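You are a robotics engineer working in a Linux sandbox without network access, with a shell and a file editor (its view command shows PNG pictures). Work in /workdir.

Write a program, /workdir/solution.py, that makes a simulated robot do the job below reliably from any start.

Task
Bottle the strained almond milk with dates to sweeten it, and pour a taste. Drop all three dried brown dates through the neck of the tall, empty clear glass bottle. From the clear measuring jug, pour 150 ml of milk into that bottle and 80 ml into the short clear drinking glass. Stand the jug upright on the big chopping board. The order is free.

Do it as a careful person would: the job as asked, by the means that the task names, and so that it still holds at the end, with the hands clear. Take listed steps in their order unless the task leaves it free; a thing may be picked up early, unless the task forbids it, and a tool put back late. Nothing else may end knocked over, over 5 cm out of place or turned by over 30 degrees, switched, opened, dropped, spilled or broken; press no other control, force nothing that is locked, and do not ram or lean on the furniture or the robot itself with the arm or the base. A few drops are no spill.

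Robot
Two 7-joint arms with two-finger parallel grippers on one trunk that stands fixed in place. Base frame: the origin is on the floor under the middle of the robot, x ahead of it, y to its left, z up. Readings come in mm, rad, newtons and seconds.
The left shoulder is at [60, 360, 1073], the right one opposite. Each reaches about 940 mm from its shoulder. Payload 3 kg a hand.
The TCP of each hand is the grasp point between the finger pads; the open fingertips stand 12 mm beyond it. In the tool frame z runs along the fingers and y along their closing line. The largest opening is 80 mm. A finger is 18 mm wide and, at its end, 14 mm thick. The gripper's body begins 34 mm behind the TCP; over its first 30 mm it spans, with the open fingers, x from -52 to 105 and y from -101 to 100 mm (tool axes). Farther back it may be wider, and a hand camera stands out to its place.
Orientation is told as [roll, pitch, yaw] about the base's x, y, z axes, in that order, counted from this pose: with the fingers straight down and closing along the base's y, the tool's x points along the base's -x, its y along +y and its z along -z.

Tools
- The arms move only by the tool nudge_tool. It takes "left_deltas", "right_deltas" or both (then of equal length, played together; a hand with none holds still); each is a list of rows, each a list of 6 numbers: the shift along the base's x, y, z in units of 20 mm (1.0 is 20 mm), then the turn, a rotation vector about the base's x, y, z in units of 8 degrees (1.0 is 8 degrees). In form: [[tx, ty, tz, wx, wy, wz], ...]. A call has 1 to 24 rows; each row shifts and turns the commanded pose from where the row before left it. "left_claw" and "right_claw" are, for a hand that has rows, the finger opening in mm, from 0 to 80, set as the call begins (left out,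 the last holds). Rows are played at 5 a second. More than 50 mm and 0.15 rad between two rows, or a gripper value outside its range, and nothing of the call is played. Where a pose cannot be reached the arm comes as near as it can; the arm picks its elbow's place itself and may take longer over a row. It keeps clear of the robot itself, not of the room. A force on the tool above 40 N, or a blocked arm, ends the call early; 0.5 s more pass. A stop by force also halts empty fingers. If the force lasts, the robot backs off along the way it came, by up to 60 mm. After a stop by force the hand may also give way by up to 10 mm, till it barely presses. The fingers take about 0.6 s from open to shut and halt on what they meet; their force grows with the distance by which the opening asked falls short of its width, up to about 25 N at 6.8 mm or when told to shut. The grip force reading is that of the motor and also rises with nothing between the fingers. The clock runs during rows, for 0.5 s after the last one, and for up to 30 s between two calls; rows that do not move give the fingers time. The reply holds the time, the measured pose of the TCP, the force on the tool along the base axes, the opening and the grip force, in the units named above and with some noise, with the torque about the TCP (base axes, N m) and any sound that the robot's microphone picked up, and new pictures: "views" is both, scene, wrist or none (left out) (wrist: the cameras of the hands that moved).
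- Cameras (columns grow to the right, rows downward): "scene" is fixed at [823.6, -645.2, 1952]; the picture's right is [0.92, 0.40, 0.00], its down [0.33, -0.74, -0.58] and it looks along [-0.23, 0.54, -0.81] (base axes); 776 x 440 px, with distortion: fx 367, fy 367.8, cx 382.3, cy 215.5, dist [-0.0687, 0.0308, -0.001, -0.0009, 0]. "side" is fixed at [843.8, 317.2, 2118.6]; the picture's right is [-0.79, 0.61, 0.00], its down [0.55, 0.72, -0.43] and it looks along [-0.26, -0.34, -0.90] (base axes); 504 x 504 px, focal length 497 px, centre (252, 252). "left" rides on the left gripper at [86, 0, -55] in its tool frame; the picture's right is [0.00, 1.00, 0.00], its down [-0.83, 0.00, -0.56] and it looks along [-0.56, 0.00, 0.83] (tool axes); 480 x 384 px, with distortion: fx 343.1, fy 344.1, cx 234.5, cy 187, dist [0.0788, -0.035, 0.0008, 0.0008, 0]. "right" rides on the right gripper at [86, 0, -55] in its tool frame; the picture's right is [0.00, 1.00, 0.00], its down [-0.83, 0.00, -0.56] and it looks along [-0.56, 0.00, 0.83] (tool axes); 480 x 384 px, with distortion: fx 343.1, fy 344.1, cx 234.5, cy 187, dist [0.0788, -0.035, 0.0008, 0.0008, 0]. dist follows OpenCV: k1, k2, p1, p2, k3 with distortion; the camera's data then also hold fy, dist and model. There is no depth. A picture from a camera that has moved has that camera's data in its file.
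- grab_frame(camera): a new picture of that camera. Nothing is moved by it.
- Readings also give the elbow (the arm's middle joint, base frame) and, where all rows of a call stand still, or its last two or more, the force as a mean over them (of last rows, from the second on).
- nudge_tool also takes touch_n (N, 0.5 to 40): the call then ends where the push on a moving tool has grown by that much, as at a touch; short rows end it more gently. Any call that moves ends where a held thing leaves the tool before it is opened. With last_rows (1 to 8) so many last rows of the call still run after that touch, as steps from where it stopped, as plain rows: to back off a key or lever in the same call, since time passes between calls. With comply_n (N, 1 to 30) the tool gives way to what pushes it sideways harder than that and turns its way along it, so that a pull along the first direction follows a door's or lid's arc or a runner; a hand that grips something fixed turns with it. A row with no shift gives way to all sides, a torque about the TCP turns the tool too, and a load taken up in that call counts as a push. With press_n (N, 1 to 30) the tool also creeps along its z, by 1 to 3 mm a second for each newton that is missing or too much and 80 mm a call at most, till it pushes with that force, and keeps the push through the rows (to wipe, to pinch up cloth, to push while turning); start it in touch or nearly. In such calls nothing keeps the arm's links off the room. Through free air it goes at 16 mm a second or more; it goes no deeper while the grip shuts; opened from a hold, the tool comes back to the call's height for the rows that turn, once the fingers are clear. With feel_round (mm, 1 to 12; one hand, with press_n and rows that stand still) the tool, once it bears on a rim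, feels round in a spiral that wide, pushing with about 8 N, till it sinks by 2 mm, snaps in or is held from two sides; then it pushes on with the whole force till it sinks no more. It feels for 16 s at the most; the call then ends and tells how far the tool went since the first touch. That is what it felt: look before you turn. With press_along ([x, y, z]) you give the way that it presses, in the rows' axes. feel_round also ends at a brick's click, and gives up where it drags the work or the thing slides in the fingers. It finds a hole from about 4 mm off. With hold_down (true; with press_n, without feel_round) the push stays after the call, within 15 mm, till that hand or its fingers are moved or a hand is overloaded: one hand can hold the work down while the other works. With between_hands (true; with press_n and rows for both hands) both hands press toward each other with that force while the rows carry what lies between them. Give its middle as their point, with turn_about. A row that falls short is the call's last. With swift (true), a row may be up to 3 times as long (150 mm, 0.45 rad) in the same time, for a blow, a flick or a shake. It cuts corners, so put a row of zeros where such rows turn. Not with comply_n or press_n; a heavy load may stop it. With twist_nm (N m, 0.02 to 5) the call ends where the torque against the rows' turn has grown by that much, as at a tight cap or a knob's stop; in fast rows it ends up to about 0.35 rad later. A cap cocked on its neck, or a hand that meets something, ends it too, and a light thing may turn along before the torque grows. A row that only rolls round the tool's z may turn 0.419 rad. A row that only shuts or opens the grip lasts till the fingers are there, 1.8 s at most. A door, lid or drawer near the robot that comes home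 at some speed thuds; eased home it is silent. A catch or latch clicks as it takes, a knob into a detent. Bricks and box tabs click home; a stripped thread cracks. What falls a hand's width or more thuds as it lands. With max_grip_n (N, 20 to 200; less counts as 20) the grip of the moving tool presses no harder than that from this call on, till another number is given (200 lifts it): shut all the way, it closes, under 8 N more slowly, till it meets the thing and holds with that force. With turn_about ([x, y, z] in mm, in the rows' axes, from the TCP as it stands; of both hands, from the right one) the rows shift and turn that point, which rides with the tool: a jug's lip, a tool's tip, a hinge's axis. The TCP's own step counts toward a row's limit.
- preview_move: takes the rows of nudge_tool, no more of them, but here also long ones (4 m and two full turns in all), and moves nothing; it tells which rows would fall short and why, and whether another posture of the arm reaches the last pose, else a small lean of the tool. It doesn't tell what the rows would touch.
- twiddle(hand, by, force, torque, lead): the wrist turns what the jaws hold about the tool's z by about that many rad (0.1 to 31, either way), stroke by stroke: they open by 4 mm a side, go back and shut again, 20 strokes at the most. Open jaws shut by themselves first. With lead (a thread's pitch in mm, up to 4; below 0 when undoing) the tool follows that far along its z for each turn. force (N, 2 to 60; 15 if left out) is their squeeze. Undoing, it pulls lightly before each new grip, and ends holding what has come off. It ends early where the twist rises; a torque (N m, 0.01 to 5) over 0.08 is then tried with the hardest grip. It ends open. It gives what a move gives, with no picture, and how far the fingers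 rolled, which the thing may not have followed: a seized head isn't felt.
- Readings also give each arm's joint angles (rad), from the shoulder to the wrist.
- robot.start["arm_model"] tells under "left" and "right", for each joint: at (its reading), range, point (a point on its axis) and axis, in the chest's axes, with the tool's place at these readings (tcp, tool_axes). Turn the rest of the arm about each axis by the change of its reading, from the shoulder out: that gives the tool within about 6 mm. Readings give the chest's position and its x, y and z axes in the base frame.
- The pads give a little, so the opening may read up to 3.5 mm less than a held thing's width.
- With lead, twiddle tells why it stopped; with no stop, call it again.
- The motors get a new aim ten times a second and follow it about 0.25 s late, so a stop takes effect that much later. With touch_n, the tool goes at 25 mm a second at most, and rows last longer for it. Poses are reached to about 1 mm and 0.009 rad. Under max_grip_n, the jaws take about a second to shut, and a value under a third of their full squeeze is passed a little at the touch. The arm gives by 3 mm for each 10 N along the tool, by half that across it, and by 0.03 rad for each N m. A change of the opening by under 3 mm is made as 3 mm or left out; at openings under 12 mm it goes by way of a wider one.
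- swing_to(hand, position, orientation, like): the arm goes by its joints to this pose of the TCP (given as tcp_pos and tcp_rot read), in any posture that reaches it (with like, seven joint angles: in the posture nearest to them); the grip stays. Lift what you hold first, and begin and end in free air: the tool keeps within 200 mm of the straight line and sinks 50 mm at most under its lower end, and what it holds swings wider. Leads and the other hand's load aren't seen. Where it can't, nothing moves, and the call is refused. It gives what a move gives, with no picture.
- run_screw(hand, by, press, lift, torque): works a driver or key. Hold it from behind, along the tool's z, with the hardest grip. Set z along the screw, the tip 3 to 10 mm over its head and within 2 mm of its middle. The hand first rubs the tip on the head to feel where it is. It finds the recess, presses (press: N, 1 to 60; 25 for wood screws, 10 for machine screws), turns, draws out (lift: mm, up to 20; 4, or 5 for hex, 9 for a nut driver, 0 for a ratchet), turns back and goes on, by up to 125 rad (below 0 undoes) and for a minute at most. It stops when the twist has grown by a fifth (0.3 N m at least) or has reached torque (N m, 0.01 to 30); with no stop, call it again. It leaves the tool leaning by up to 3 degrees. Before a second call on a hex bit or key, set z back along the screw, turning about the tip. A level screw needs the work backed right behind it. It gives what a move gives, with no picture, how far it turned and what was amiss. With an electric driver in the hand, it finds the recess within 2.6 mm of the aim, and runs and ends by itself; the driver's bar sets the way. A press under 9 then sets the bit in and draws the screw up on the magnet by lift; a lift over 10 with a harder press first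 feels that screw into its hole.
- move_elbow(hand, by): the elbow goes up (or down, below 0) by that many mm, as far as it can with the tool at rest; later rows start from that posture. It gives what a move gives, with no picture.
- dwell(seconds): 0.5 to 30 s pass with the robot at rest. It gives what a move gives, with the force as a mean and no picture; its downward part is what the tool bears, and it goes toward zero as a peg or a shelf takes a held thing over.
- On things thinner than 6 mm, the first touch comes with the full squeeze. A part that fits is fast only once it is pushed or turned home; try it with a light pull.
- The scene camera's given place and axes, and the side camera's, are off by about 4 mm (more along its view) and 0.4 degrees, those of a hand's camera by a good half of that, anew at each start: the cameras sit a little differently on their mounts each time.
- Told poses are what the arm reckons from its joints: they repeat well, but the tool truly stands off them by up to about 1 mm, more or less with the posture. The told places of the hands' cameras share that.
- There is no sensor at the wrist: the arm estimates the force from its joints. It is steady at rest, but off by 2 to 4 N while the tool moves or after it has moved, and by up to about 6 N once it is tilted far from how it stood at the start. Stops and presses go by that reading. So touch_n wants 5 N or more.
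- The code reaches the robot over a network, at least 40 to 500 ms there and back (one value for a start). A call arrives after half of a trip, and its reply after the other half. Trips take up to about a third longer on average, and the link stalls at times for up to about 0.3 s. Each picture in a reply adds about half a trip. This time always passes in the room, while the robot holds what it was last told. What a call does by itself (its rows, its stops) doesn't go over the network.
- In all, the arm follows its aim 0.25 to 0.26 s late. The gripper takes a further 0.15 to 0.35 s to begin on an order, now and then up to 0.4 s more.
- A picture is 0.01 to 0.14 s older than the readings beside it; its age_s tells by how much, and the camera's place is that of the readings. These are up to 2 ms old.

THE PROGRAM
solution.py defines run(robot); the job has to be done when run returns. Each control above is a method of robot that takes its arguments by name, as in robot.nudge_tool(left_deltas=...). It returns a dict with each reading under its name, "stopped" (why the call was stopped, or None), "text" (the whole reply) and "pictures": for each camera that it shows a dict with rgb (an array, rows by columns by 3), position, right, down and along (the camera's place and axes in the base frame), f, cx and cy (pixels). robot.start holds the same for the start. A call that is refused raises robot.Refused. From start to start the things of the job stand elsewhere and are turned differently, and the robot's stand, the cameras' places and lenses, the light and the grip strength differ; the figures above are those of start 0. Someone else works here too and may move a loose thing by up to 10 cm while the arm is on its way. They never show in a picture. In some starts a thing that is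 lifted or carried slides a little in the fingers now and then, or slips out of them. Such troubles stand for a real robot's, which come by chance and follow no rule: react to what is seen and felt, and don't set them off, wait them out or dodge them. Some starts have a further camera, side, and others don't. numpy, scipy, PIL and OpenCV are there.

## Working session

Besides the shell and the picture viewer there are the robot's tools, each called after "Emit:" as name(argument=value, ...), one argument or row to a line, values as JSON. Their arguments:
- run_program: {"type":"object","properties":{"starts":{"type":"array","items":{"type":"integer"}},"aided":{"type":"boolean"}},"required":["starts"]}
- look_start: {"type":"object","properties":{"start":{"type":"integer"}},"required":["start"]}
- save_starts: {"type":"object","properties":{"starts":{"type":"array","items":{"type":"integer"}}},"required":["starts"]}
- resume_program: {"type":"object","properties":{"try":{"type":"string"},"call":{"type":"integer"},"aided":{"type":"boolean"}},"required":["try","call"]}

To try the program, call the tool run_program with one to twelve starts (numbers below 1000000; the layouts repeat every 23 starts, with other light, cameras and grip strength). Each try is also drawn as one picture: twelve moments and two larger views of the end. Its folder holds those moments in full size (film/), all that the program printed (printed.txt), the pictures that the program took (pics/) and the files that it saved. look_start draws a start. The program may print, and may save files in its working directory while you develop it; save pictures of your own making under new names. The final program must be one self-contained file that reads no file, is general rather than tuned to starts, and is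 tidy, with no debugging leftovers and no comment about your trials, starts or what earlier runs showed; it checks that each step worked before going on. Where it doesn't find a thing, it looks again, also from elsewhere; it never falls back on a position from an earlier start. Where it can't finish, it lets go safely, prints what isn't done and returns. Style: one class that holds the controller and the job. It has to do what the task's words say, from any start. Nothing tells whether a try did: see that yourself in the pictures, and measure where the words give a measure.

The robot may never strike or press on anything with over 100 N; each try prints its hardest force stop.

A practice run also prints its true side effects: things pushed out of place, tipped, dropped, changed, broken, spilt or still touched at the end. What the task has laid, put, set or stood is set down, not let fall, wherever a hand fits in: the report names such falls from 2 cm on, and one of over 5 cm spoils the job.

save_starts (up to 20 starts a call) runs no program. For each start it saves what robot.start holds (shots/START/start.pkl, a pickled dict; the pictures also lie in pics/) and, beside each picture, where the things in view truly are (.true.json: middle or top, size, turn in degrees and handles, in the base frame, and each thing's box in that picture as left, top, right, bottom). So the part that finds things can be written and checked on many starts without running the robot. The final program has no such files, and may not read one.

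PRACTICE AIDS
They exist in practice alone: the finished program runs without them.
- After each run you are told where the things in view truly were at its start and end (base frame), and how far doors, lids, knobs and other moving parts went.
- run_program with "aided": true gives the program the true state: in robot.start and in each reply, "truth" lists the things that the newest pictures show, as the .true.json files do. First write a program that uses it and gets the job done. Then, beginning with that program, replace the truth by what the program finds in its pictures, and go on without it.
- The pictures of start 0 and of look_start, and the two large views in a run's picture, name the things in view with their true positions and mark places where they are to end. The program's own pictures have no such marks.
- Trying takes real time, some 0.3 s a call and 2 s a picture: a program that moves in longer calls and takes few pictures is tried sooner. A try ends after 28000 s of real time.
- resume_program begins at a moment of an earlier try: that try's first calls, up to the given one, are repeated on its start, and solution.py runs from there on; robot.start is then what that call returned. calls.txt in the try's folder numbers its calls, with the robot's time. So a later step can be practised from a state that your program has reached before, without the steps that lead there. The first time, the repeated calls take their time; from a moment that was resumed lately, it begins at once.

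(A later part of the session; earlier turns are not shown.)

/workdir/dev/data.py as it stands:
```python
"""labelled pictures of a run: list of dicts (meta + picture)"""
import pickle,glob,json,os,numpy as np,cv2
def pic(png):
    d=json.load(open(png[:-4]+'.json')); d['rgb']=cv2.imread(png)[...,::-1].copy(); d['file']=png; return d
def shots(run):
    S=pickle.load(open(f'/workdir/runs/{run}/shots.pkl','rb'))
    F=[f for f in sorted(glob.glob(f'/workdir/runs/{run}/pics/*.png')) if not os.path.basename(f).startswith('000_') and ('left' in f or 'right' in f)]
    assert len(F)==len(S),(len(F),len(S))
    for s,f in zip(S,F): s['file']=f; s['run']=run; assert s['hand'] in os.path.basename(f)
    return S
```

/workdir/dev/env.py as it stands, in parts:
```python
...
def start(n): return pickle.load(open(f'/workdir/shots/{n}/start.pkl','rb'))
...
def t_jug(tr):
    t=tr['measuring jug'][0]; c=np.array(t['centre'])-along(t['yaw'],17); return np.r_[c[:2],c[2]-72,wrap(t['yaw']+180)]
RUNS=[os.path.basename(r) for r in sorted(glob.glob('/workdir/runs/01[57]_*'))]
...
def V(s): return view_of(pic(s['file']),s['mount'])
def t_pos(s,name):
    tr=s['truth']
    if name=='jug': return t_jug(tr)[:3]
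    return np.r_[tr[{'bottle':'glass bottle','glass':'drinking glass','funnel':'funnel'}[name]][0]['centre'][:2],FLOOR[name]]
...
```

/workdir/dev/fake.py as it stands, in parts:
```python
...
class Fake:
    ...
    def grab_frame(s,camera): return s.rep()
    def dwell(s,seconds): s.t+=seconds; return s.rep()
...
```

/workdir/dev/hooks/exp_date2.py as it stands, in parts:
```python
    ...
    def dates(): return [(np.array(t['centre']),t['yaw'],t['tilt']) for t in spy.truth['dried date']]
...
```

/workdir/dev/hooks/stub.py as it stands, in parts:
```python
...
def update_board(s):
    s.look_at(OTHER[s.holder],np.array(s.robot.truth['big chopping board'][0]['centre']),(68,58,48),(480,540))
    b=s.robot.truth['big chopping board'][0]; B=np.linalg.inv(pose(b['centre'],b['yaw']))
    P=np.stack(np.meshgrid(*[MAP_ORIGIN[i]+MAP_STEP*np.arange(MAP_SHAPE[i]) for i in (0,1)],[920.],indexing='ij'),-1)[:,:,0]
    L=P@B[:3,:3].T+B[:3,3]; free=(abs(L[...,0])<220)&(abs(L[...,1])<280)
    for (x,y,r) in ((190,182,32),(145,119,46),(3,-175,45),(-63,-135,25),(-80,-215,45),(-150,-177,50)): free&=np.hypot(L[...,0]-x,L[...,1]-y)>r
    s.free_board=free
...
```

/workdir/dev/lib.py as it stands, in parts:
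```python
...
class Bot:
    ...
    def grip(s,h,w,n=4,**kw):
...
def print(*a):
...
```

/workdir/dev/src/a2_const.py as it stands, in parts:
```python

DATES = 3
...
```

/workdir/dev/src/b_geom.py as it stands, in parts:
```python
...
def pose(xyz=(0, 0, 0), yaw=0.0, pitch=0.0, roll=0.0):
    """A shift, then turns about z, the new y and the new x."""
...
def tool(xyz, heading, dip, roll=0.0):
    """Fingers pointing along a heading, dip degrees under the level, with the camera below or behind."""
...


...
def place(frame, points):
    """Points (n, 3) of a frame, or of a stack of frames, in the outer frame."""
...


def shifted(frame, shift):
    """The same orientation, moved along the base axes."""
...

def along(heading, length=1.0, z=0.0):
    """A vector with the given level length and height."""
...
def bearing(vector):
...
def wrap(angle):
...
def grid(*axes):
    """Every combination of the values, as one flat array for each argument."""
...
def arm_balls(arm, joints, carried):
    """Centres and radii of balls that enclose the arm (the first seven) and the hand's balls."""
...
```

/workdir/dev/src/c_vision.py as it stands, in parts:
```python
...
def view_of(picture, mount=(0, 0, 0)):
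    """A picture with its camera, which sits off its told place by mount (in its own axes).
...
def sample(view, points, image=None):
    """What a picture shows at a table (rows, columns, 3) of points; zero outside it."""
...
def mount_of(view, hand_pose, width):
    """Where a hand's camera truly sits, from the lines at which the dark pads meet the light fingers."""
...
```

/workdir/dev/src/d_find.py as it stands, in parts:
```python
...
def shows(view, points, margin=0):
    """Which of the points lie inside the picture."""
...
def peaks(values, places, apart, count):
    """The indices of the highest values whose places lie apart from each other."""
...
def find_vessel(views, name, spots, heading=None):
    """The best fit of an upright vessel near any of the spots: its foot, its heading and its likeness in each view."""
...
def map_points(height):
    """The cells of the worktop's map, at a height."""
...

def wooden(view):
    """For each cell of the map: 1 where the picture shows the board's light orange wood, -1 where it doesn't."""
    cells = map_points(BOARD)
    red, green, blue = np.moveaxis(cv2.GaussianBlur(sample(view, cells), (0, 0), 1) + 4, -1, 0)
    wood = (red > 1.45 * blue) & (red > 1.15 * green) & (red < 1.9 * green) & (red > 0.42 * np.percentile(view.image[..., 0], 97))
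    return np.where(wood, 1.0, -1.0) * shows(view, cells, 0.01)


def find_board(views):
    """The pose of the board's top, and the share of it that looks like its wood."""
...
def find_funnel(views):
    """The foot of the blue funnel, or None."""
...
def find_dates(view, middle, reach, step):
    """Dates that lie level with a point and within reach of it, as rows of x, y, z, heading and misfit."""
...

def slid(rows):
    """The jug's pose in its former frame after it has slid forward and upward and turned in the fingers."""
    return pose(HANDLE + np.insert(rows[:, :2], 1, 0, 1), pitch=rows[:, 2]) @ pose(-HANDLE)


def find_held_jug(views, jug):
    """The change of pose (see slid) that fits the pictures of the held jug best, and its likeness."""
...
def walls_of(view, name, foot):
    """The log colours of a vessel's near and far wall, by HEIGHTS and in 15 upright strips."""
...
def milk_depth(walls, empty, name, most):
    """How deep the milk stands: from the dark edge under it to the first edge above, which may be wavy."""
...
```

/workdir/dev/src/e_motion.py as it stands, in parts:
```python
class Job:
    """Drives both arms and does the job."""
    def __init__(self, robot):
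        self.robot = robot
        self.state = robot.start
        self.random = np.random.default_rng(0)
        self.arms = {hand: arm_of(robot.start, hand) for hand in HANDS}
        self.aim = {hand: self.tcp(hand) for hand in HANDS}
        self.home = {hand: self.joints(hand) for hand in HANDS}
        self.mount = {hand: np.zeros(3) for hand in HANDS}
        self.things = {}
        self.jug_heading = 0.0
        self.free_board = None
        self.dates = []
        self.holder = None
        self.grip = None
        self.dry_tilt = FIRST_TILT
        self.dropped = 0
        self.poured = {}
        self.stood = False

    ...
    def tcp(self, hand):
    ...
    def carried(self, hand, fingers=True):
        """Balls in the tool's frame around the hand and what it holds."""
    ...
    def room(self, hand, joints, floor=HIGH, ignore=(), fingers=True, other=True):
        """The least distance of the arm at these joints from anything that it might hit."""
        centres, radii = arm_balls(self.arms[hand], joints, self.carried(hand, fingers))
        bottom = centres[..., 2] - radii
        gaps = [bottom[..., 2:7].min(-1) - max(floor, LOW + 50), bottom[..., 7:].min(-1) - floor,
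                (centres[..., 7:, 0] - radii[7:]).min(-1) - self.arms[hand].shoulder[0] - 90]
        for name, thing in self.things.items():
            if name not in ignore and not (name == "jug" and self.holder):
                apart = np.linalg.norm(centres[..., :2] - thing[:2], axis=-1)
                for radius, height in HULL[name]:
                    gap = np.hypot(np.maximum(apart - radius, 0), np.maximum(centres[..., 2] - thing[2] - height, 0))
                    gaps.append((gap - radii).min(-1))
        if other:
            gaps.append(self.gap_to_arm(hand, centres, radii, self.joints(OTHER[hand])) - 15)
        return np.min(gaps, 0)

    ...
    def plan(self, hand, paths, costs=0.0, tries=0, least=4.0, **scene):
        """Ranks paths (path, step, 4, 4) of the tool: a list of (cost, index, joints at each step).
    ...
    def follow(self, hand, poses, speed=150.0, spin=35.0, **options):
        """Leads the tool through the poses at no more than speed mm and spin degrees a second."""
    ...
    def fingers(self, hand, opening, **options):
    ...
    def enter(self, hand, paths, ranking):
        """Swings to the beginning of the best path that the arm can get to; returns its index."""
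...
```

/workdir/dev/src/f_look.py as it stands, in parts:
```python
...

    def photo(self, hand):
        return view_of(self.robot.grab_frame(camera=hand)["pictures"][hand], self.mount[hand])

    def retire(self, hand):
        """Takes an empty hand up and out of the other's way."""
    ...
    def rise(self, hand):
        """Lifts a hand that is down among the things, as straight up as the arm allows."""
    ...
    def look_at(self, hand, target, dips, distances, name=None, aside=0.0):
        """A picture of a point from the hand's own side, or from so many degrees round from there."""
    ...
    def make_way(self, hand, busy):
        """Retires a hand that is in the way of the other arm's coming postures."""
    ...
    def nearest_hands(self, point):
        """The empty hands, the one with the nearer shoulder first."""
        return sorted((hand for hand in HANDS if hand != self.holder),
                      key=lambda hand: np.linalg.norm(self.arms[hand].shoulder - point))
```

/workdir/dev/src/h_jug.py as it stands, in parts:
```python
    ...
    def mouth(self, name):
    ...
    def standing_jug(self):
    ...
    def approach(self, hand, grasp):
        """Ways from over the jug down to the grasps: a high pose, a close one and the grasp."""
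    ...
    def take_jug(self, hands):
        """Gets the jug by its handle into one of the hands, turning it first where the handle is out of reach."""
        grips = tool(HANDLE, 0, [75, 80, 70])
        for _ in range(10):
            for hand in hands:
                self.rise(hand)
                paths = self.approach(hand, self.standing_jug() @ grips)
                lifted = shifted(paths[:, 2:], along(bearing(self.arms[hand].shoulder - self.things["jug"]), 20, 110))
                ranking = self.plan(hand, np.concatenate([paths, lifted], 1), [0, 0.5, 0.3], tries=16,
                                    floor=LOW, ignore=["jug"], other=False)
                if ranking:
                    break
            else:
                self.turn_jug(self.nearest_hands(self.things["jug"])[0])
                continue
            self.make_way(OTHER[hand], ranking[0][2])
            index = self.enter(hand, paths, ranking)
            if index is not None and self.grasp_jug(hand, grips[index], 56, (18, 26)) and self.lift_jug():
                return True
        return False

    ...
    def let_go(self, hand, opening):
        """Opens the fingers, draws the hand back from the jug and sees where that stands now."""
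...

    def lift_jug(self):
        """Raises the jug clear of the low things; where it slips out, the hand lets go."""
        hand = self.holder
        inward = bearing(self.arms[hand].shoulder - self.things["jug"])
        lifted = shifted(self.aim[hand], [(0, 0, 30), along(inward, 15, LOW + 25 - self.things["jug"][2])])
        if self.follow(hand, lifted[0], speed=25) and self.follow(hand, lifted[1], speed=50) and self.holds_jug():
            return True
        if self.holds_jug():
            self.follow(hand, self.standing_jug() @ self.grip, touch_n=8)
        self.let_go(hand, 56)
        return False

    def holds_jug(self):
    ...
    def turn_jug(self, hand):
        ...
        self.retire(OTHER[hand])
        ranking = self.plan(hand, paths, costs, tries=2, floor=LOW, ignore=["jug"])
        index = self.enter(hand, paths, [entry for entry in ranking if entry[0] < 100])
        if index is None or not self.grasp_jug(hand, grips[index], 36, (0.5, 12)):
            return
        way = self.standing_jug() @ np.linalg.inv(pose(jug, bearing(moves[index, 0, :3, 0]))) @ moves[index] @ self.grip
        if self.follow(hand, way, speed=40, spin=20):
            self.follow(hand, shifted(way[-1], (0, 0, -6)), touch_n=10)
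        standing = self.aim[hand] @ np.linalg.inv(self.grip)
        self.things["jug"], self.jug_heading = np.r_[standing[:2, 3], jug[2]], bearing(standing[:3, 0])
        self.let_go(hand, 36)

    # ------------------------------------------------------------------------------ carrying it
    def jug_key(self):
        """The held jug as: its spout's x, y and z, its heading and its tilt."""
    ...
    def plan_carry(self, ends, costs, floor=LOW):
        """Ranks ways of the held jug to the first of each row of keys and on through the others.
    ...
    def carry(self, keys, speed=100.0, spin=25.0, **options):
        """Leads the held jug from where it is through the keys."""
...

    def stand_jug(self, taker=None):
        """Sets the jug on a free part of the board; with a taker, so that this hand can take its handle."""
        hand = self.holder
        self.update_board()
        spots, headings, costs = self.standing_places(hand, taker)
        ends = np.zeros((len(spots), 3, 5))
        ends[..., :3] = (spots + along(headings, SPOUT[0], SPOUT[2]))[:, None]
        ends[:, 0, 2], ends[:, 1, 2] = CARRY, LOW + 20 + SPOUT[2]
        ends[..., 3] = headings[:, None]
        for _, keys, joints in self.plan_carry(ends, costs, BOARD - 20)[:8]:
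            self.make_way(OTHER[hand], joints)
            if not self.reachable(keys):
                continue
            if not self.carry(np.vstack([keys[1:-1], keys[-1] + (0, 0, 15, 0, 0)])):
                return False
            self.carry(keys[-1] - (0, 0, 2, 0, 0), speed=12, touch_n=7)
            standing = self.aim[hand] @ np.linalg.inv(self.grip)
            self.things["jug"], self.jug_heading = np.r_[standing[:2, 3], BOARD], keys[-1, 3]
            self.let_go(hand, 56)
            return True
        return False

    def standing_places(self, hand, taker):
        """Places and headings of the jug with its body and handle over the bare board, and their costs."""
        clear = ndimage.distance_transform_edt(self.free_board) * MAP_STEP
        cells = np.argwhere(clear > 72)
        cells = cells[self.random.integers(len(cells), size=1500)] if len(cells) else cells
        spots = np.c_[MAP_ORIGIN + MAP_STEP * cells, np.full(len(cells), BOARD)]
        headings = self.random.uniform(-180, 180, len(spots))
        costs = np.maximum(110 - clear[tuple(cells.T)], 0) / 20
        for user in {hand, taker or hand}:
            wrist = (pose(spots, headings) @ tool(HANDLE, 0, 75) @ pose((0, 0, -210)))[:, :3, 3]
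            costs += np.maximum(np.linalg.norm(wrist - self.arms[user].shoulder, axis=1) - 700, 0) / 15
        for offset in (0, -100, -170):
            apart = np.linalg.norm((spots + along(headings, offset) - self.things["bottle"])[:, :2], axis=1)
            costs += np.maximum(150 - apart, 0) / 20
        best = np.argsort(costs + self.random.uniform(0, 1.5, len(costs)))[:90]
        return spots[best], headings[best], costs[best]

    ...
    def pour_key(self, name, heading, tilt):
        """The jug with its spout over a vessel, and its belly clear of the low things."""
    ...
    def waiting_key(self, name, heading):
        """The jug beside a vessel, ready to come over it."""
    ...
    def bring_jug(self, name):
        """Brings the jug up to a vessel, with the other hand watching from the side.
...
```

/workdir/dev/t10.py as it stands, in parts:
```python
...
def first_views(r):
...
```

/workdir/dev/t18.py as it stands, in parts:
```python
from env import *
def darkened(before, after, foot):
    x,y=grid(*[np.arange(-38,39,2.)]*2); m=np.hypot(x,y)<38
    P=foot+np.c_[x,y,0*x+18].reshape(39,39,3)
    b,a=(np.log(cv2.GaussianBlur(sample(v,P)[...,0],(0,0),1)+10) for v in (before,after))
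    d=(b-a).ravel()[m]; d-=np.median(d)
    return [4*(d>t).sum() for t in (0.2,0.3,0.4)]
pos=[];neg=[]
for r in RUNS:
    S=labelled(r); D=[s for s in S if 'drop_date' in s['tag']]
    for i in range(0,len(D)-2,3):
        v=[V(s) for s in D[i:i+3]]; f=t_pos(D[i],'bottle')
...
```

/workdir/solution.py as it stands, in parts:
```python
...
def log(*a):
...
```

View /workdir/dev/v.png

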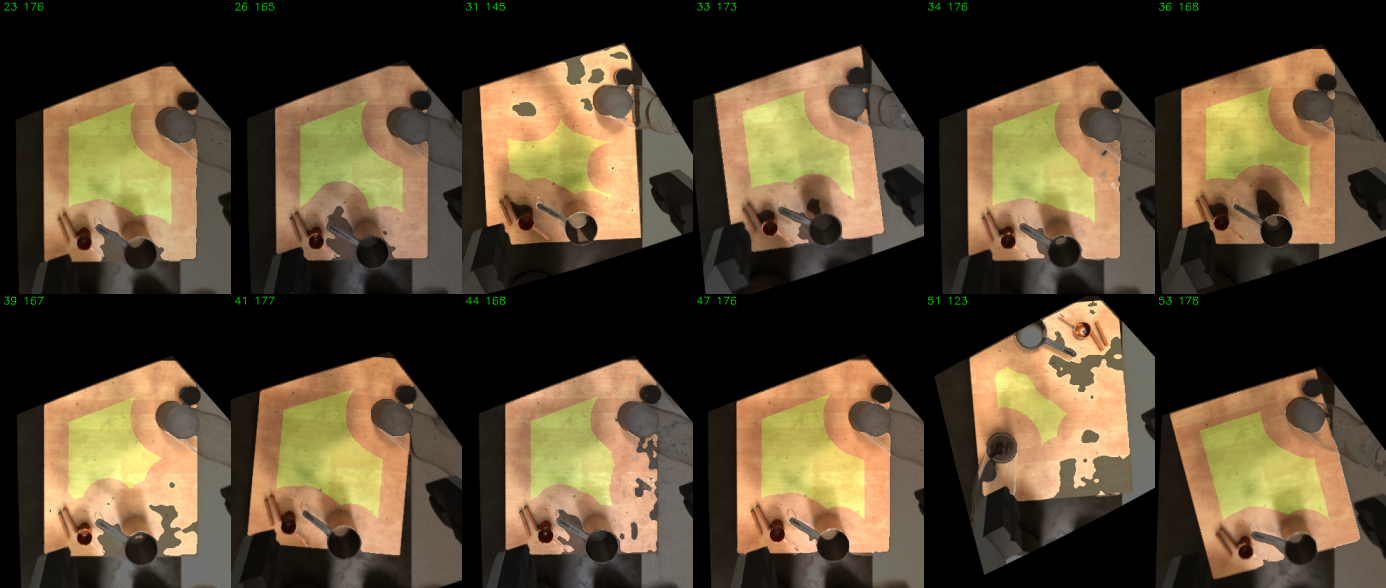

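```bash
cd /workdir/dev; cp -r src /tmp/src_ctx3; cat > src/a1_head.py <<'E'
"""Bottles almond milk with dates, pours a taste and stands the jug on the chopping board.

Lengths are in mm, angles in degrees (joints in rad), volumes in ml. Poses are 4 x 4 matrices in
the base frame, and most helpers take whole stacks of them.
"""
from types import SimpleNamespace

import cv2
import numpy as np
from scipy import ndimage
from scipy.spatial.transform import Rotation

HANDS = ("left", "right")
OTHER = {"left": "right", "right": "left"}

# The job.
DATES = 3
AMOUNTS = {"bottle": 150.0, "glass": 80.0}

# Heights of the workplace. Small utensils stay under LOW, everything but the bottle under HIGH.
TABLE, BOARD, LOW, HIGH, TALLEST = 900.0, 920.0, 968.0, 1075.0, 1160.0
BOARD_SIZE = np.array([440.0, 560.0])
MAP_ORIGIN, MAP_STEP, MAP_SHAPE = np.array([240.0, -600.0]), 2.0, (450, 600)

# A lying date's middle is this high.
DATE_MIDDLE = 8.0

# The jug's frame stands on the middle of its base, with x toward the spout. It is carried by the
# top of its HANDLE, and turned by a PINCH on its sloping wall.
SPOUT = np.array([70.0, 0.0, 142.0])
HANDLE = np.array([-69.5, 0.0, 131.0])
PINCH, WALL_SLOPE = np.array([57.2, 0.0, 128.0]), 4.6

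# Upright cylinders (radius, height) that enclose each tall thing.
HULL = {
    "bottle": [(45, 190), (35, 210), (25, 236)],
    "glass": [(36, 109)],
    "jug": [(68, 145)],
    "funnel": [(68, 72), (42, 100), (24, 128)],
}

# Edges that the clear vessels show: rings (radius, height, points on it), walls (radius, height), the handle (x, z).
RINGS = {"bottle": [(38, 2, 28), (24, 218, 14), (24, 230, 18)], "glass": [(31, 1, 16), (34, 109, 32)],
         "jug": [(50, 3, 12)]}
WALLS = {"bottle": [(43, 8), (43, 130), (39, 150), (29, 175), (30, 200)], "glass": [(31, 6), (35.3, 104)],
         "jug": [(50.3, 8), (59.3, 140)]}
HANDLE_LINE = np.array([(-63, 132), (-80, 133), (-92, 126), (-97, 110), (-97, 80), (-96, 45)], float)

# Where the milk stands: inner radius and height of the floor; and ml for each mm of depth, ml at no depth.
INSIDE = {"bottle": (40.0, 10.0), "glass": (28.5, 10.0)}
GAUGE = {"bottle": (5.1, -10.0), "glass": (2.6, 0.0)}

# The spout travels at the height CARRY. It arrives at FIRST_TILT, and pours OVER a mouth and SHORT of its middle.
CARRY, FIRST_TILT, OVER = 1185.0, 42.0, 14.0
SHORT = {"bottle": 6.0, "glass": 10.0}

# The watching camera faces this height on the vessel, from one of these dips and distances.
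WATCH = {"bottle": (150, (16, 24), (370, 410, 460)), "glass": (90, (23, 30), (340, 390, 450))}

# Balls (x, y, z, radius) in the tool's frame that enclose the hand, its camera and the wrist.
HAND_BALLS = np.array(
    [(0, y, z, 24) for y in (-80, -40, 0, 40, 80) for z in (-57, -92)]
    + [(-38, 0, -70, 22), (89, 0, -60, 21), (52, 0, -88, 18), (0, 0, -140, 62), (0, 0, -210, 62)], float)
FINGER_BALLS = np.array([(0, y, -8, 18) for y in (-42, 0, 42)], float)

# Three corners of a finger pad's back in the tool's frame, with the fingers shut.
PAD = np.array([(10.2, 8.5, 9.3), (10.2, 8.5, -5.3), (-3.5, 8.5, -5.3)])
E
rm src/a2_const.py
python3 - <<'E'
import re
def sub(f,a,b):
    s=open(f).read(); assert s.count(a)==1,(f,a,s.count(a)); open(f,'w').write(s.replace(a,b))
f='src/d_find.py'
sub(f,'''def wooden(view):
    """For each cell of the map: 1 where the picture shows the board's light orange wood, -1 where it doesn't."""
    cells = map_points(BOARD)
    red, green, blue = np.moveaxis(cv2.GaussianBlur(sample(view, cells), (0, 0), 1) + 4, -1, 0)
    wood = (red > 1.45 * blue) & (red > 1.15 * green) & (red < 1.9 * green) & (red > 0.42 * np.percentile(view.image[..., 0], 97))
    return np.where(wood, 1.0, -1.0) * shows(view, cells, 0.01)
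''','''def wooden(view, tint=0.45):
    """For each cell of the map: 1 where the picture shows light wood at least this orange, -1 where it doesn't."""
    cells = map_points(BOARD)
    red, green, blue = np.moveaxis(cv2.GaussianBlur(sample(view, cells), (0, 0), 1) + 4, -1, 0)
    orange = (red > (1 + tint) * blue) & ((red > (1 + tint / 3) * green) | (red > 250)) & (red < 1.9 * green)
    light = red > 0.42 * np.percentile(view.image[..., 0], 97)
    return np.where(orange & light, 1.0, -1.0) * shows(view, cells, 0.01)
''')
sub(f,'''def slid(rows):''','''def darkened(before, after, foot):
    """The area (mm2) of the bottle's floor that is darker in the second of two pictures from one place."""
    x, y = np.mgrid[-38:39:2, -38:39:2]
    cells = foot + np.dstack([x, y, 0 * x + 18])
    first, second = (np.log(cv2.GaussianBlur(sample(view, cells)[..., 0], (0, 0), 1) + 10) for view in (before, after))
    loss = (first - second)[np.hypot(x, y) < 38]
    return 4 * np.sum(loss > np.median(loss) + 0.2)


def slid(rows):''')
s=open(f).read()+'''

def capacity(tilt):
    """How much the jug can hold at a tilt."""
    x, z = grid(np.arange(-59.5, 60), np.arange(4.5, 142))
    width = 2 * np.sqrt(np.maximum((48 + z / 16) ** 2 - x ** 2, 0))
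    under = (x - SPOUT[0] + 3) * np.sin(np.radians(tilt)) + (SPOUT[2] - z) * np.cos(np.radians(tilt))
    return width @ np.clip(under + 0.5, 0, 1) / 1000


def drained(excess, seconds):
    """What is left after a time of the milk that stands above the spout's lip."""
    above = np.maximum(excess, 0)
    return np.minimum(excess, above * (1 + 0.024 * seconds * above ** 0.4) ** -2.5)
'''
open(f,'w').write(s)

f='src/e_motion.py'
sub(f,'''        self.mount = {hand: np.zeros(3) for hand in HANDS}
        self.things = {}
        self.jug_heading = 0.0
        self.free_board = None
        self.dates = []
''','''        self.mounts = {hand: [] for hand in HANDS}
        self.board = None
        self.things = {}
        self.lost = {"bottle", "glass", "jug"}
        self.jug_heading = 0.0
        self.dates = []
''')
sub(f,'''        centres, radii = arm_balls(self.arms[hand], joints, self.carried(hand, fingers))
        bottom =''','''        centres, radii = arm_balls(self.arms[hand], joints, self.carried(hand, fingers))
        floor = floor if "bottle" in self.things else TALLEST
        bottom =''')

f='src/f_look.py'
sub(f,'''    def photo(self, hand):
        return view_of(self.robot.grab_frame(camera=hand)["pictures"][hand], self.mount[hand])
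''','''    def view(self, hand, picture):
        """A hand's picture made ready for use; the first ones with open fingers show how its camera sits."""
        if self.width(hand) > 78 and len(self.mounts[hand]) < 9:
            self.mounts[hand].append(mount_of(view_of(picture), self.tcp(hand), self.width(hand))[0])
        return view_of(picture, np.median(self.mounts[hand] or [(0, 0, 0)], 0))

    def photo(self, hand):
        return self.view(hand, self.robot.grab_frame(camera=hand)["pictures"][hand])
''')
sub(f,'''        return sorted((hand for hand in HANDS if hand != self.holder),
                      key=lambda hand: np.linalg.norm(self.arms[hand].shoulder - point))
''','''        return sorted((hand for hand in HANDS if hand != self.holder and not self.holds_date(hand)),
                      key=lambda hand: np.linalg.norm(self.arms[hand].shoulder - point))

    def look_down(self, target, name=None, aside=0.0):
        """Pictures (one, or none where no hand gets there) of a place on the worktop from well above it."""
        for hand in self.nearest_hands(target):
            view = self.look_at(hand, np.r_[target[:2], BOARD + 30], (62, 52), (450, 520), name, aside)
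            if view is not None:
                return [view]
        return []

    # ------------------------------------------------------------------------------ knowing where things are

    def survey(self):
        """Looks over the worktop and finds the board, the tall things and the dates."""
        pictures = self.robot.start["pictures"]
        scene, views = view_of(pictures["scene"]), [self.view(hand, pictures[hand]) for hand in HANDS]
        for places in (((780, 170, 0), (530, 190, -35)), ((700, 330, -30), (650, 60, 30))):
            for side in (1, -1):
                for x, y, aside in places:
                    views += self.look_down(np.array([x, side * y, BOARD]), aside=side * aside)
            self.board, quality = find_board(views + [scene])
            if quality > 0.8:
                break
        else:
            raise RuntimeError("the chopping board is not to be seen")
        funnel = find_funnel(views + [scene])
        for name in ("bottle", "jug", "glass"):
            self.locate(name, views)
        if funnel is not None:
            self.things["funnel"] = funnel
        self.dates = self.dates_in(views)

    def ground(self, points):
        """The height of the board or the table under each of the points."""
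        local = (points[..., :2] - self.board[:2, 3]) @ self.board[:2, :2]
        return np.where((np.abs(local) < BOARD_SIZE / 2).all(-1), BOARD, TABLE)

    def spots(self, name):
        """Places on the worktop at which a vessel may stand, clear of the other vessels."""
        xy = np.transpose(grid(np.arange(300, 1050, 7), np.arange(-500, 500, 7)))
        for other in set(RINGS) - self.lost - {name, "jug" if self.holder else name}:
            xy = xy[np.linalg.norm(xy - self.things[other][:2], axis=1) > HULL[other][0][0] + 20]
        return np.c_[xy, self.ground(xy)]

    def locate(self, name, views=()):
        """Finds a lost vessel, with pictures from more and more places until two of them agree on it."""
        views, spots, foot = list(views), self.spots(name), self.things.get(name)
        for attempt, aside in enumerate((0, 45, 0, -45, 20, 0, -20, 60, 0)):
            if name in self.lost and views:
                foot, heading, fits = find_vessel(views, name, spots)
                if max(fits) > 0.46 and sum(fit > 0.36 for fit in fits) > 1:
                    self.note(name, foot, heading)
            if name not in self.lost:
                return
            if attempt % 3 == 2:
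                foot = spots[self.random.integers(len(spots))]
            for view in self.look_down(foot, name, aside):
                views.append(view)
                if find_vessel([view], name, foot[None])[2][0] < 0.25:
                    spots = spots[np.linalg.norm(spots - foot, axis=1) > 15]
        raise RuntimeError(f"the {name} is not to be seen standing anywhere")

    def note(self, name, foot, heading):
        self.things[name] = foot
        self.lost.discard(name)
        if name == "jug":
            self.jug_heading = heading

    def confirm(self, name, view):
        """Brings a vessel's place up to date from a picture; tells whether it stands as it was believed to."""
        if view is None:
            return False
        old, facing, spots = self.things[name], self.jug_heading, self.spots(name)
        foot, heading, (here,) = find_vessel([view], name, old[None], facing)
        *elsewhere, (there,) = find_vessel([view], name, spots[np.linalg.norm(spots - old, axis=1) < 135], facing)
        if here > max(0.3, 0.75 * there):
            sight = (old - view.eye) / np.linalg.norm(old - view.eye)
            away = along(bearing(sight))
            doubt = max(1 - 1.5 * sight[2] ** 2, 0)
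            self.note(name, foot - doubt * away * ((foot - old) @ away), heading)
            return np.linalg.norm(self.things[name] - old) < 7 and abs(wrap(heading - facing)) < 10
        if there > 0.46:
            self.note(name, *elsewhere)
        else:
            self.lost.add(name)
        return False

    def dates_in(self, views):
        """The missing dates as far as two pictures agree on them, the surest first."""
        found = np.vstack([np.zeros((0, 5))] + [
            find_dates(view, np.r_[self.board[:2, 3], level + DATE_MIDDLE], 420, 1.4)
            for view in views for level in (BOARD, TABLE)])
        found = found[(found[:, 2] == self.ground(found) + DATE_MIDDLE)
                      & (np.linalg.norm(found[:, :2] - self.things["bottle"][:2], axis=1) > 55)]
        together = np.linalg.norm(found[:, None, :2] - found[:, :2], axis=-1) < 10
        support = np.where(together.sum(1) > 1, together @ (7 - found[:, 4]) - found[:, 4], -np.inf)
        return list(found[peaks(support, found[:, :2], 18, DATES - self.dropped)])
''')
E
cat > src/g_dates.py <<'E'

    # ------------------------------------------------------------------------------ the dates

    def bottle_dates(self):
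        """Drops the dates into the bottle one by one, looking for them anew when none is known."""
        searches = [(0, 0), (-130, 130), (130, -130), (130, 130), (-130, -130)]
        for _ in range(16):
            if self.dropped == DATES or not (self.dates or searches):
                break
            self.locate("bottle")
            if not self.dates:
                middle = self.board[:3, 3] + (*searches.pop(0), 0)
                self.dates = self.dates_in(self.look_down(middle, aside=30) + self.look_down(middle, aside=-30))
                continue
            picked = self.pick_date(self.dates.pop(0))
            if picked:
                hand, held, path = picked
                try:
                    self.dropped += self.drop_date(hand, held)
                finally:
                    self.return_date(hand, path)

    def date_paths(self, hand, date, grips):
        """Ways down to a date (x, y, z, heading), for grips given as rows of turn, dip and roll."""
        grasp = tool(date[:3], date[3] + grips[:, 0], grips[:, 1], grips[:, 2])
        corners = np.array([(x, y, 12.0) for x in (-9, 9) for y in (-27, 27)])
        sunk = date[2] - DATE_MIDDLE + 1.5 - place(grasp, corners)[..., 2].min(1)
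        grasp = grasp @ pose(np.multiply.outer(sunk / grasp[:, 2, 2], [0, 0, 1.0]))
        close = grasp @ pose((0, 0, -45))
        top = shifted(close, along(bearing(self.arms[hand].shoulder - date[:3]), 45, 0))
        top[:, 2, 3] = HIGH + 45
        return np.stack([top, shifted(close, (top - close)[:, :3, 3] / 2), close, grasp], 1)

    def date_near(self, hand, date):
        """The date as the hand's camera sees it now, or None; one that has been moved is noted for a new approach."""
        found = find_dates(self.photo(hand), date[:3], 60, 0.6)
        found = found[found[:, 4] < 5]
        if not len(found):
            return None
        seen = found[np.linalg.norm(found[:, :2] - date[:2], axis=1).argmin()]
        seen[3] = date[3] + wrap(2 * (seen[3] - date[3])) / 2
        if np.linalg.norm(seen[:2] - date[:2]) < 15 and abs(seen[3] - date[3]) < 25:
            return seen
        self.dates = [seen] + [other for other in self.dates if np.linalg.norm(other[:2] - seen[:2]) > 15]
        return None

    def pick_date(self, date):
        """Takes a date with a light grip. Returns the hand, the date's pose in the tool's frame and the way down."""
        grips = np.transpose(grid([0, 180, -25, 25, 155, 205], [45, 60, 75, 90, 105, 120], [-12, -6, 0, 6, 12]))
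        costs = np.abs(wrap(2 * grips[:, 0])) / 25 + np.abs(grips[:, 1] - 90) / 20 + np.abs(grips[:, 2]) / 7
        for hand in self.nearest_hands((date[:3] + self.things["bottle"]) / 2):
            self.rise(hand)
            paths = self.date_paths(hand, date, grips)
            ranking = self.plan(hand, paths, costs, tries=4, floor=date[2], fingers=False, other=False)
            if ranking:
                self.make_way(OTHER[hand], ranking[0][2])
            index = self.enter(hand, paths, ranking)
            if index is not None:
                break
        else:
            return None
        for steps, touch in ((slice(1, 3), {}), (slice(2, 4), {"touch_n": 10})):
            date = self.date_near(hand, date)
            if date is None:
                return None
            path = self.date_paths(hand, date, grips[[index]])[0]
            if not self.follow(hand, path[steps], **{hand + "_claw": 34}, **touch):
                self.follow(hand, self.aim[hand] @ pose((0, 0, -45)))
                return None
        held = np.linalg.inv(self.aim[hand]) @ pose(date[:3], date[3] + grips[index, 0])
        for opening in (15, 12):
            self.fingers(hand, opening, max_grip_n=20)
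            if self.holds_date(hand):
                self.follow(hand, path[2::-1], speed=80)
                break
        if self.holds_date(hand):
            return hand, held, path
        self.fingers(hand, 34)
        return None

    def holds_date(self, hand):
        return hand != self.holder and self.state[hand + "_finger_force"] > 1.2 and 10 < self.width(hand) < 24

    def return_date(self, hand, path):
        """Lays a date that is still in the hand back where it came from."""
        if self.holds_date(hand):
            ranking = self.plan(hand, path[None], tries=20, floor=TABLE, fingers=False, least=0)
            if self.enter(hand, path[None], ranking) is None:
                raise RuntimeError("there is no way to lay a date down again")
            self.follow(hand, path[1:], touch_n=8)
            self.fingers(hand, 34)
            self.follow(hand, path[2::-1])

    def drop_paths(self, held):
        """Ways that stand a held date on end with its tip in the bottle's mouth, and their costs."""
        heading, dip = grid(np.arange(0, 360, 20), [15, 25, 35, 45, 135, 145, 155, 165, 175])
        ends = tool((0, 0, 0), heading, dip)
        middle, axis = (ends @ held)[:, :3, 3], (ends @ held)[:, :3, 0]
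        slant = np.degrees(np.arccos(np.minimum(np.abs(axis[:, 2]), 1)))
        ends[:, :2, 3] = self.things["bottle"][:2] - (middle - 7 * axis * np.sign(axis[:, 2:]))[:, :2]
        corners = np.array([(x, 0, z) for x in (-9.0, 9.0) for z in (-20, 12)])
        ends[:, 2, 3] = self.mouth("bottle")[2] + 4 - place(ends, corners)[..., 2].min(1)
        return np.stack([shifted(ends, (0, 0, 45)), ends], 1)[slant < 27], slant[slant < 27] / 12

    def drop_date(self, hand, held):
        """Lets the held date fall into the bottle; tells whether the other hand saw it arrive."""
        watcher = OTHER[hand]
        outward = -np.sign(self.arms[watcher].shoulder[1])
        for aside in (25, 25, 55, 0, 25):
            self.locate("bottle")
            view = self.look_at(watcher, self.things["bottle"] + (0, 0, 130), (42, 32, 22), (340, 400, 470), "bottle",
                                aside * outward)
            if not self.confirm("bottle", view):
                continue
            paths, costs = self.drop_paths(held)
            index = self.enter(hand, paths, self.plan(hand, paths, costs, tries=4, fingers=False, least=2))
            if not self.holds_date(hand):
                return False
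            if index is None:
                continue
            planned = self.things["bottle"]
            inside = self.follow(hand, paths[index, 1], touch_n=8)
            before = self.photo(watcher)
            inside = inside and self.confirm("bottle", before) and np.linalg.norm(self.things["bottle"] - planned) < 4
            if inside:
                self.fingers(hand, 34)
            self.follow(hand, paths[index, 0])
            if inside:
                return bool(darkened(before, self.photo(watcher), planned) > 150)
        return False
E
python3 - <<'E'
def sub(f,a,b):
    s=open(f).read(); assert s.count(a)==1,(f,a,s.count(a)); open(f,'w').write(s.replace(a,b))
f='/workdir/dev/src/h_jug.py'
sub(f,'''        for _ in range(10):
            for hand in hands:
''','''        for _ in range(10):
            self.locate("jug")
            for hand in hands:
''')
sub(f,'''        hand = self.holder
        self.update_board()
        spots, headings, costs = self.standing_places(hand, taker)
''','''        hand = self.holder
        spots, headings, costs = self.standing_places(hand, taker, self.bare_board(aside))
        if not len(spots):
            return False
''')
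sub(f,'def stand_jug(self, taker=None):','def stand_jug(self, taker, aside):')
sub(f,'''            self.carry(keys[-1] - (0, 0, 2, 0, 0), speed=12, touch_n=7)
            standing = self.aim[hand] @ np.linalg.inv(self.grip)
            self.things["jug"], self.jug_heading = np.r_[standing[:2, 3], BOARD], keys[-1, 3]
            self.let_go(hand, 56)
            return True
        return False

    def standing_places(self, hand, taker):
        """Places and headings of the jug with its body and handle over the bare board, and their costs."""
        clear = ndimage.distance_transform_edt(self.free_board) * MAP_STEP
''','''            self.carry(keys[-1] - (0, 0, 2, 0, 0), speed=12, touch_n=7)
            self.release_jug(56)
            return True
        return False

    def bare_board(self, aside):
        """The cells of the map at which the free hand sees the board with nothing on it."""
        cells = map_points(BOARD)
        view = self.look_at(OTHER[self.holder], self.board[:3, 3], (68, 58, 48), (480, 540), aside=aside)
        if view is None:
            return np.zeros(MAP_SHAPE, bool)
        bare = ndimage.median_filter(wooden(view, 0.28) > 0, 7) & (self.ground(cells) == BOARD)
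        for name in AMOUNTS:
            bare &= np.linalg.norm(cells[..., :2] - self.things[name][:2], axis=-1) > HULL[name][0][0]
        return bare

    def standing_places(self, hand, taker, bare):
        """Places and headings of the jug on the bare board, and their costs."""
        clear = ndimage.distance_transform_edt(bare) * MAP_STEP
''')
sub(f,'''        costs = np.maximum(110 - clear[tuple(cells.T)], 0) / 20
''','''        costs = np.maximum(110 - clear[tuple(cells.T)], 0) / 20 + np.linalg.norm(spots - self.board[:3, 3], axis=1) / 100
''')
sub(f,'''        standing = self.aim[hand] @ np.linalg.inv(self.grip)
        self.things["jug"], self.jug_heading = np.r_[standing[:2, 3], jug[2]], bearing(standing[:3, 0])
        self.let_go(hand, 36)
''','''        self.release_jug(36)
''')
sub(f,'''    def lift_jug(self):''','''    def release_jug(self, opening):
        """Lets go of the jug where it has come to stand."""
        standing = self.aim[self.holder] @ np.linalg.inv(self.grip)
        self.note("jug", np.r_[standing[:2, 3], self.ground(standing[:3, 3])], bearing(standing[:3, 0]))
        self.let_go(self.holder, opening)

    def lift_jug(self):''')
s=open(f).read()+'''
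    def refit_jug(self, watching):
        """Sees whether the jug has slid in the fingers, and if both cameras agree, takes that into the grip."""
        jug = self.aim[self.holder] @ np.linalg.inv(self.grip)
        for second_look in (False, True):
            views = [watching] + [self.photo(hand) for hand in HANDS if second_look]
            change, fit = find_held_jug(views, jug)
            if fit < 0.15 * len(views) or (abs(change[2]) < 2.2 and np.linalg.norm(change[:2]) < 4.5):
                return
        self.grip = np.linalg.inv(slid(change[None])[0]) @ self.grip

    def pour(self, name, heading, view):
        """Tilts the jug by small steps until the watcher sees the vessel's amount in it.

        How much milk stands above the spout's lip can't be seen, so many guesses of it run alongside,
        and the one that explains the latest depths best sets the next step.
        """
        watcher, goal, (rate, offset) = OTHER[self.holder], AMOUNTS[name], GAUGE[name]
        tilt = self.dry_tilt
        if not self.confirm(name, view):
            return
        self.refit_jug(view)
        if not self.carry(self.pour_key(name, heading, tilt), speed=60, spin=12):
            return
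        view = self.photo(watcher)
        if not self.confirm(name, view):
            return
        empty = walls_of(view, name, self.things[name])
        excess = np.arange(10.0, -500, -1)
        poured, misfit = np.zeros((2, len(excess)))
        best, calm, held = 0, 0, capacity(self.jug_key()[4])
        for _ in range(70):
            lack = goal - poured[best]
            calm = calm + 1 if lack < (4.5 if calm else 2.5) else 0
            if calm > 4 or tilt > 86:
                break
            wanted = -70 if calm else min(lack + 6, 35)
            step = (wanted - excess[best]) / (capacity(tilt) - capacity(tilt + 1))
            tilt += np.clip(step, -7, 1.5)
            began = self.state["time_s"]
            if not self.carry(self.pour_key(name, heading, tilt), speed=30, spin=8 if step < -1 else 2.5):
                break
            self.state = self.robot.dwell(seconds=0.5)
            view = self.photo(watcher)
            if not calm:
                self.refit_jug(view)
            before, held = held, capacity(self.jug_key()[4])
            for _ in range(4):
                excess += (before - held) / 4
                left = drained(excess, (self.state["time_s"] - began) / 4)
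                poured, excess = poured + excess - left, left
            depths = np.maximum((poured - offset) / rate, 3)
            depth = milk_depth(walls_of(view, name, self.things[name]), empty, name, depths[best] + 20)
            misfit = 0.65 * misfit + np.minimum(np.abs(depths - max(depth, 3)), 5)
            best = misfit.argmin()
            self.poured[name] = poured[best]
        self.dry_tilt = min(tilt, self.jug_key()[4])
        self.carry(self.pour_key(name, heading, self.dry_tilt - 10), spin=12)

    # ------------------------------------------------------------------------------ the whole job

    def serve_milk(self):
        """Pours both amounts and stands the jug on the board, where the other hand takes over if it has to."""
        hands = self.nearest_hands(self.things["jug"])
        for _ in range(3):
            if not self.take_jug(hands):
                raise RuntimeError("the jug can't be taken by its handle")
            for name in [*AMOUNTS] * 2:
                if self.holds_jug() and name not in self.poured:
                    self.locate(name)
                    watched = self.bring_jug(name)
                    if watched and self.holds_jug():
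                        self.pour(name, *watched)
                        if self.holds_jug():
                            self.carry(self.waiting_key(name, watched[0]))
            finished = len(self.poured) == len(AMOUNTS)
            taker = None if finished else OTHER[self.holder]
            self.put_jug_down(taker)
            self.locate("jug")
            self.stood = self.things["jug"][2] == BOARD
            if finished and self.stood:
                return
            hands = [taker] if taker else self.nearest_hands(self.things["jug"])

    def put_jug_down(self, taker=None):
        """Empties the hand: the jug goes on the board, else back to where it was taken from."""
        for aside in (0, 40, -40):
            if self.holds_jug() and self.stand_jug(taker, aside):
                return
        if self.holds_jug():
            home = np.r_[place(self.standing_jug(), SPOUT[None])[0], self.jug_heading, 0]
            ends = np.array([[np.r_[home[:2], CARRY, home[3:]], home + (0, 0, 15, 0, 0)]])
            for _, keys, joints in self.plan_carry(ends, np.zeros(1), TABLE - 20)[:1]:
                self.make_way(OTHER[self.holder], joints)
                if self.carry(keys[1:]):
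                    self.carry(keys[-1] - (0, 0, 17, 0, 0), speed=12, touch_n=7)
                    return self.release_jug(56)
            if self.holds_jug():
                raise RuntimeError("there is no way to set the jug down")
        self.fingers(self.holder, 80)
        self.holder = None
        self.lost.add("jug")

    def clear_hands(self):
        if self.holder:
            self.put_jug_down()
        for hand in HANDS:
            self.retire(hand)

    def run(self):
        for steps in ((self.survey, self.bottle_dates, self.serve_milk), (self.clear_hands,)):
            try:
                for step in steps:
                    step()
            except (RuntimeError, self.robot.Refused) as trouble:
                print("Trouble:", trouble)
        self.report()

    def report(self):
        missing = [f"{DATES - self.dropped} of the dates not seen to arrive in the bottle"] * (self.dropped < DATES)
        missing += [f"{self.poured.get(name, 0):.0f} ml in the {name}, not {goal:.0f}"
                    for name, goal in AMOUNTS.items() if abs(self.poured.get(name, 0) - goal) > 0.1 * goal]
        missing += ["the jug is not standing on the board"] * (not self.stood)
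        if missing:
            print("Not done:", "; ".join(missing))
        else:
            print("Done: the dates and about {bottle:.0f} ml are in the bottle, about {glass:.0f} ml in the glass,"
                  " and the jug stands on the board.".format(**self.poured))


def run(robot):
    Job(robot).run()
'''
open(f,'w').write(s)
E
cat > t20.py <<'E'
from env import *
for t in range(42,90,4): print(t,round(capacity(t)),round(capacity(t)-capacity(t+1),1),end=' | ')
print([drained(np.array(69.),s).round() for s in (2.5,4.8,8.8,20)])
E
python3 t20.py
```

```text
42 639 18.2 | 46 563 20.3 | 50 478 23.0 | 54 386 22.5 | 58 298 20.6 | 62 219 18.3 | 66 150 15.7 | 70 91 12.9 | 74 45 9.6 | 78 13 5.3 | 82 0 0.0 | 86 0 0.0 | [np.float64(34.0), np.float64(20.0), np.float64(10.0), np.float64(3.0)]
```

```bash
cd /workdir/dev; python3 - <<'E'
def sub(f,a,b):
    s=open(f).read(); assert s.count(a)==1,(f,a,s.count(a)); open(f,'w').write(s.replace(a,b))
f='/workdir/dev/src/h_jug.py'
sub(f,'''            wanted = -70 if calm else min(lack + 6, 35)
            step = (wanted - excess[best]) / (capacity(tilt) - capacity(tilt + 1))
            tilt += np.clip(step, -7, 1.5)
''','''            wanted = -80 if calm else min(lack + 6, 35)
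            more = min(wanted - excess[best], 22 + max(held - 400, 0) / 3)
            step = max(more / max(capacity(tilt) - capacity(tilt + 1), 8), -8)
            tilt += step
''')
E
cat > t21.py <<'E'
from env import *
from t10 import first_views
rng=np.random.default_rng(1); res={}
def job(s):
    j=Job.__new__(Job); b=s['truth']['big chopping board'][0]; j.board=pose(np.r_[b['centre'][:2],920],b['yaw']+90) if 0 else pose(np.r_[b['centre'][:2],920],b['yaw'])
    j.things={n:t_pos(s,n) for n in RINGS}; j.lost=set(); j.holder=s['holder']; j.jug_heading=t_jug(s['truth'])[3]; j.dropped=0; return j
for r in RUNS[int(sys.argv[1])::2]:
    S,vs=first_views(r); s0=[s for s in S if 'survey' in s['tag']][-1]; j=job(s0); t0=time.time()
    D=j.dates_in(vs); T=np.array([t['centre'][:2] for t in s0['truth']['dried date']])
    j.dropped=-5; A=j.dates_in(vs)
    print(r,'dates',[round(np.linalg.norm(T-d[:2],axis=1).min(),1) for d in A],'%.1fs'%((time.time()-t0)/2),flush=True)
    for s in S:
        tag=s['tag']; tr=s['truth']; name=None
        if tr['measuring jug'][0]['tilt']>3 and not s['holder']: continue
        if tag.startswith('grasp_jug') or tag.startswith('let_go'): name='jug'; k=tag.split('/')[0]
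        elif 'drop_date' in tag: name='bottle'; k='drop '+tag.split('/')[0]
        elif 'bring_jug' in tag:
            v=V(s); d={n:np.linalg.norm(np.cross(t_pos(s,n)+(0,0,100)-v.eye,v.axes[2])) for n in('bottle','glass')}; name=min(d,key=d.get); k='bring '+name+' '+tag.split('/')[1]
        elif s['note'].endswith('over'): name=s['note'].split()[0]; k=s['note']
        if not name: continue
        v=V(s); j=job(s); p=j.things[name].copy()
        if name=='jug': p[2]=j.ground(p)
        j.things[name]=p+np.r_[rng.normal(size=2)*1.5,0]; ok=j.confirm(name,v); e=np.linalg.norm(j.things[name]-p)
        here=find_vessel([v],name,p[None],j.jug_heading)[2][0]
        j=job(s); j.things[name]=p+along(rng.uniform(0,360),rng.uniform(20,100)); ok2=j.confirm(name,v); e2=np.linalg.norm(j.things[name]-p)
        res.setdefault(k,[]).append([ok,e,here,ok2,name in j.lost,e2*(name not in j.lost)])
        if not ok or ok2 or res[k][-1][5]>10: print('  !',s['file'][14:],k,np.round(res[k][-1],2))
for k,a in sorted(res.items()):
    a=np.array(a,float); print(f'{k:28s}',len(a),'mean',a.mean(0),'min here %.2f max e %.1f'%(a[:,2].min(),a[:,1].max()))
E
(timeout 500 python3 t21.py 0 > /tmp/a.txt 2>&1 & timeout 500 python3 t21.py 1 > /tmp/b.txt 2>&1; wait); cat /tmp/a.txt /tmp/b.txt | sed 's/np.float64//g'
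```

```text
Traceback (most recent call last):
  File "/workdir/dev/t21.py", line 8, in <module>
    S,vs=first_views(r); s0=[s for s in S if 'survey' in s['tag']][-1]; j=job(s0); t0=time.time()
                                                                          ~~~^^^^
  File "/workdir/dev/t21.py", line 6, in job
    j.things={n:t_pos(s,n) for n in RINGS}; j.lost=set(); j.holder=s['holder']; j.jug_heading=t_jug(s['truth'])[3]; j.dropped=0; return j
                ~~~~~^^^^^
  File "/workdir/dev/env.py", line 24, in t_pos
    return np.r_[tr[{'bottle':'glass bottle','glass':'drinking glass','funnel':'funnel'}[name]][0]['centre'][:2],FLOOR[name]]
                                                                                                                 ^^^^^
NameError: name 'FLOOR' is not defined
Traceback (most recent call last):
  File "/workdir/dev/t21.py", line 8, in <module>
    S,vs=first_views(r); s0=[s for s in S if 'survey' in s['tag']][-1]; j=job(s0); t0=time.time()
                                                                          ~~~^^^^
  File "/workdir/dev/t21.py", line 6, in job
    j.things={n:t_pos(s,n) for n in RINGS}; j.lost=set(); j.holder=s['holder']; j.jug_heading=t_jug(s['truth'])[3]; j.dropped=0; return j
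                ~~~~~^^^^^
  File "/workdir/dev/env.py", line 24, in t_pos
    return np.r_[tr[{'bottle':'glass bottle','glass':'drinking glass','funnel':'funnel'}[name]][0]['centre'][:2],FLOOR[name]]
                                                                                                                 ^^^^^
NameError: name 'FLOOR' is not defined
```

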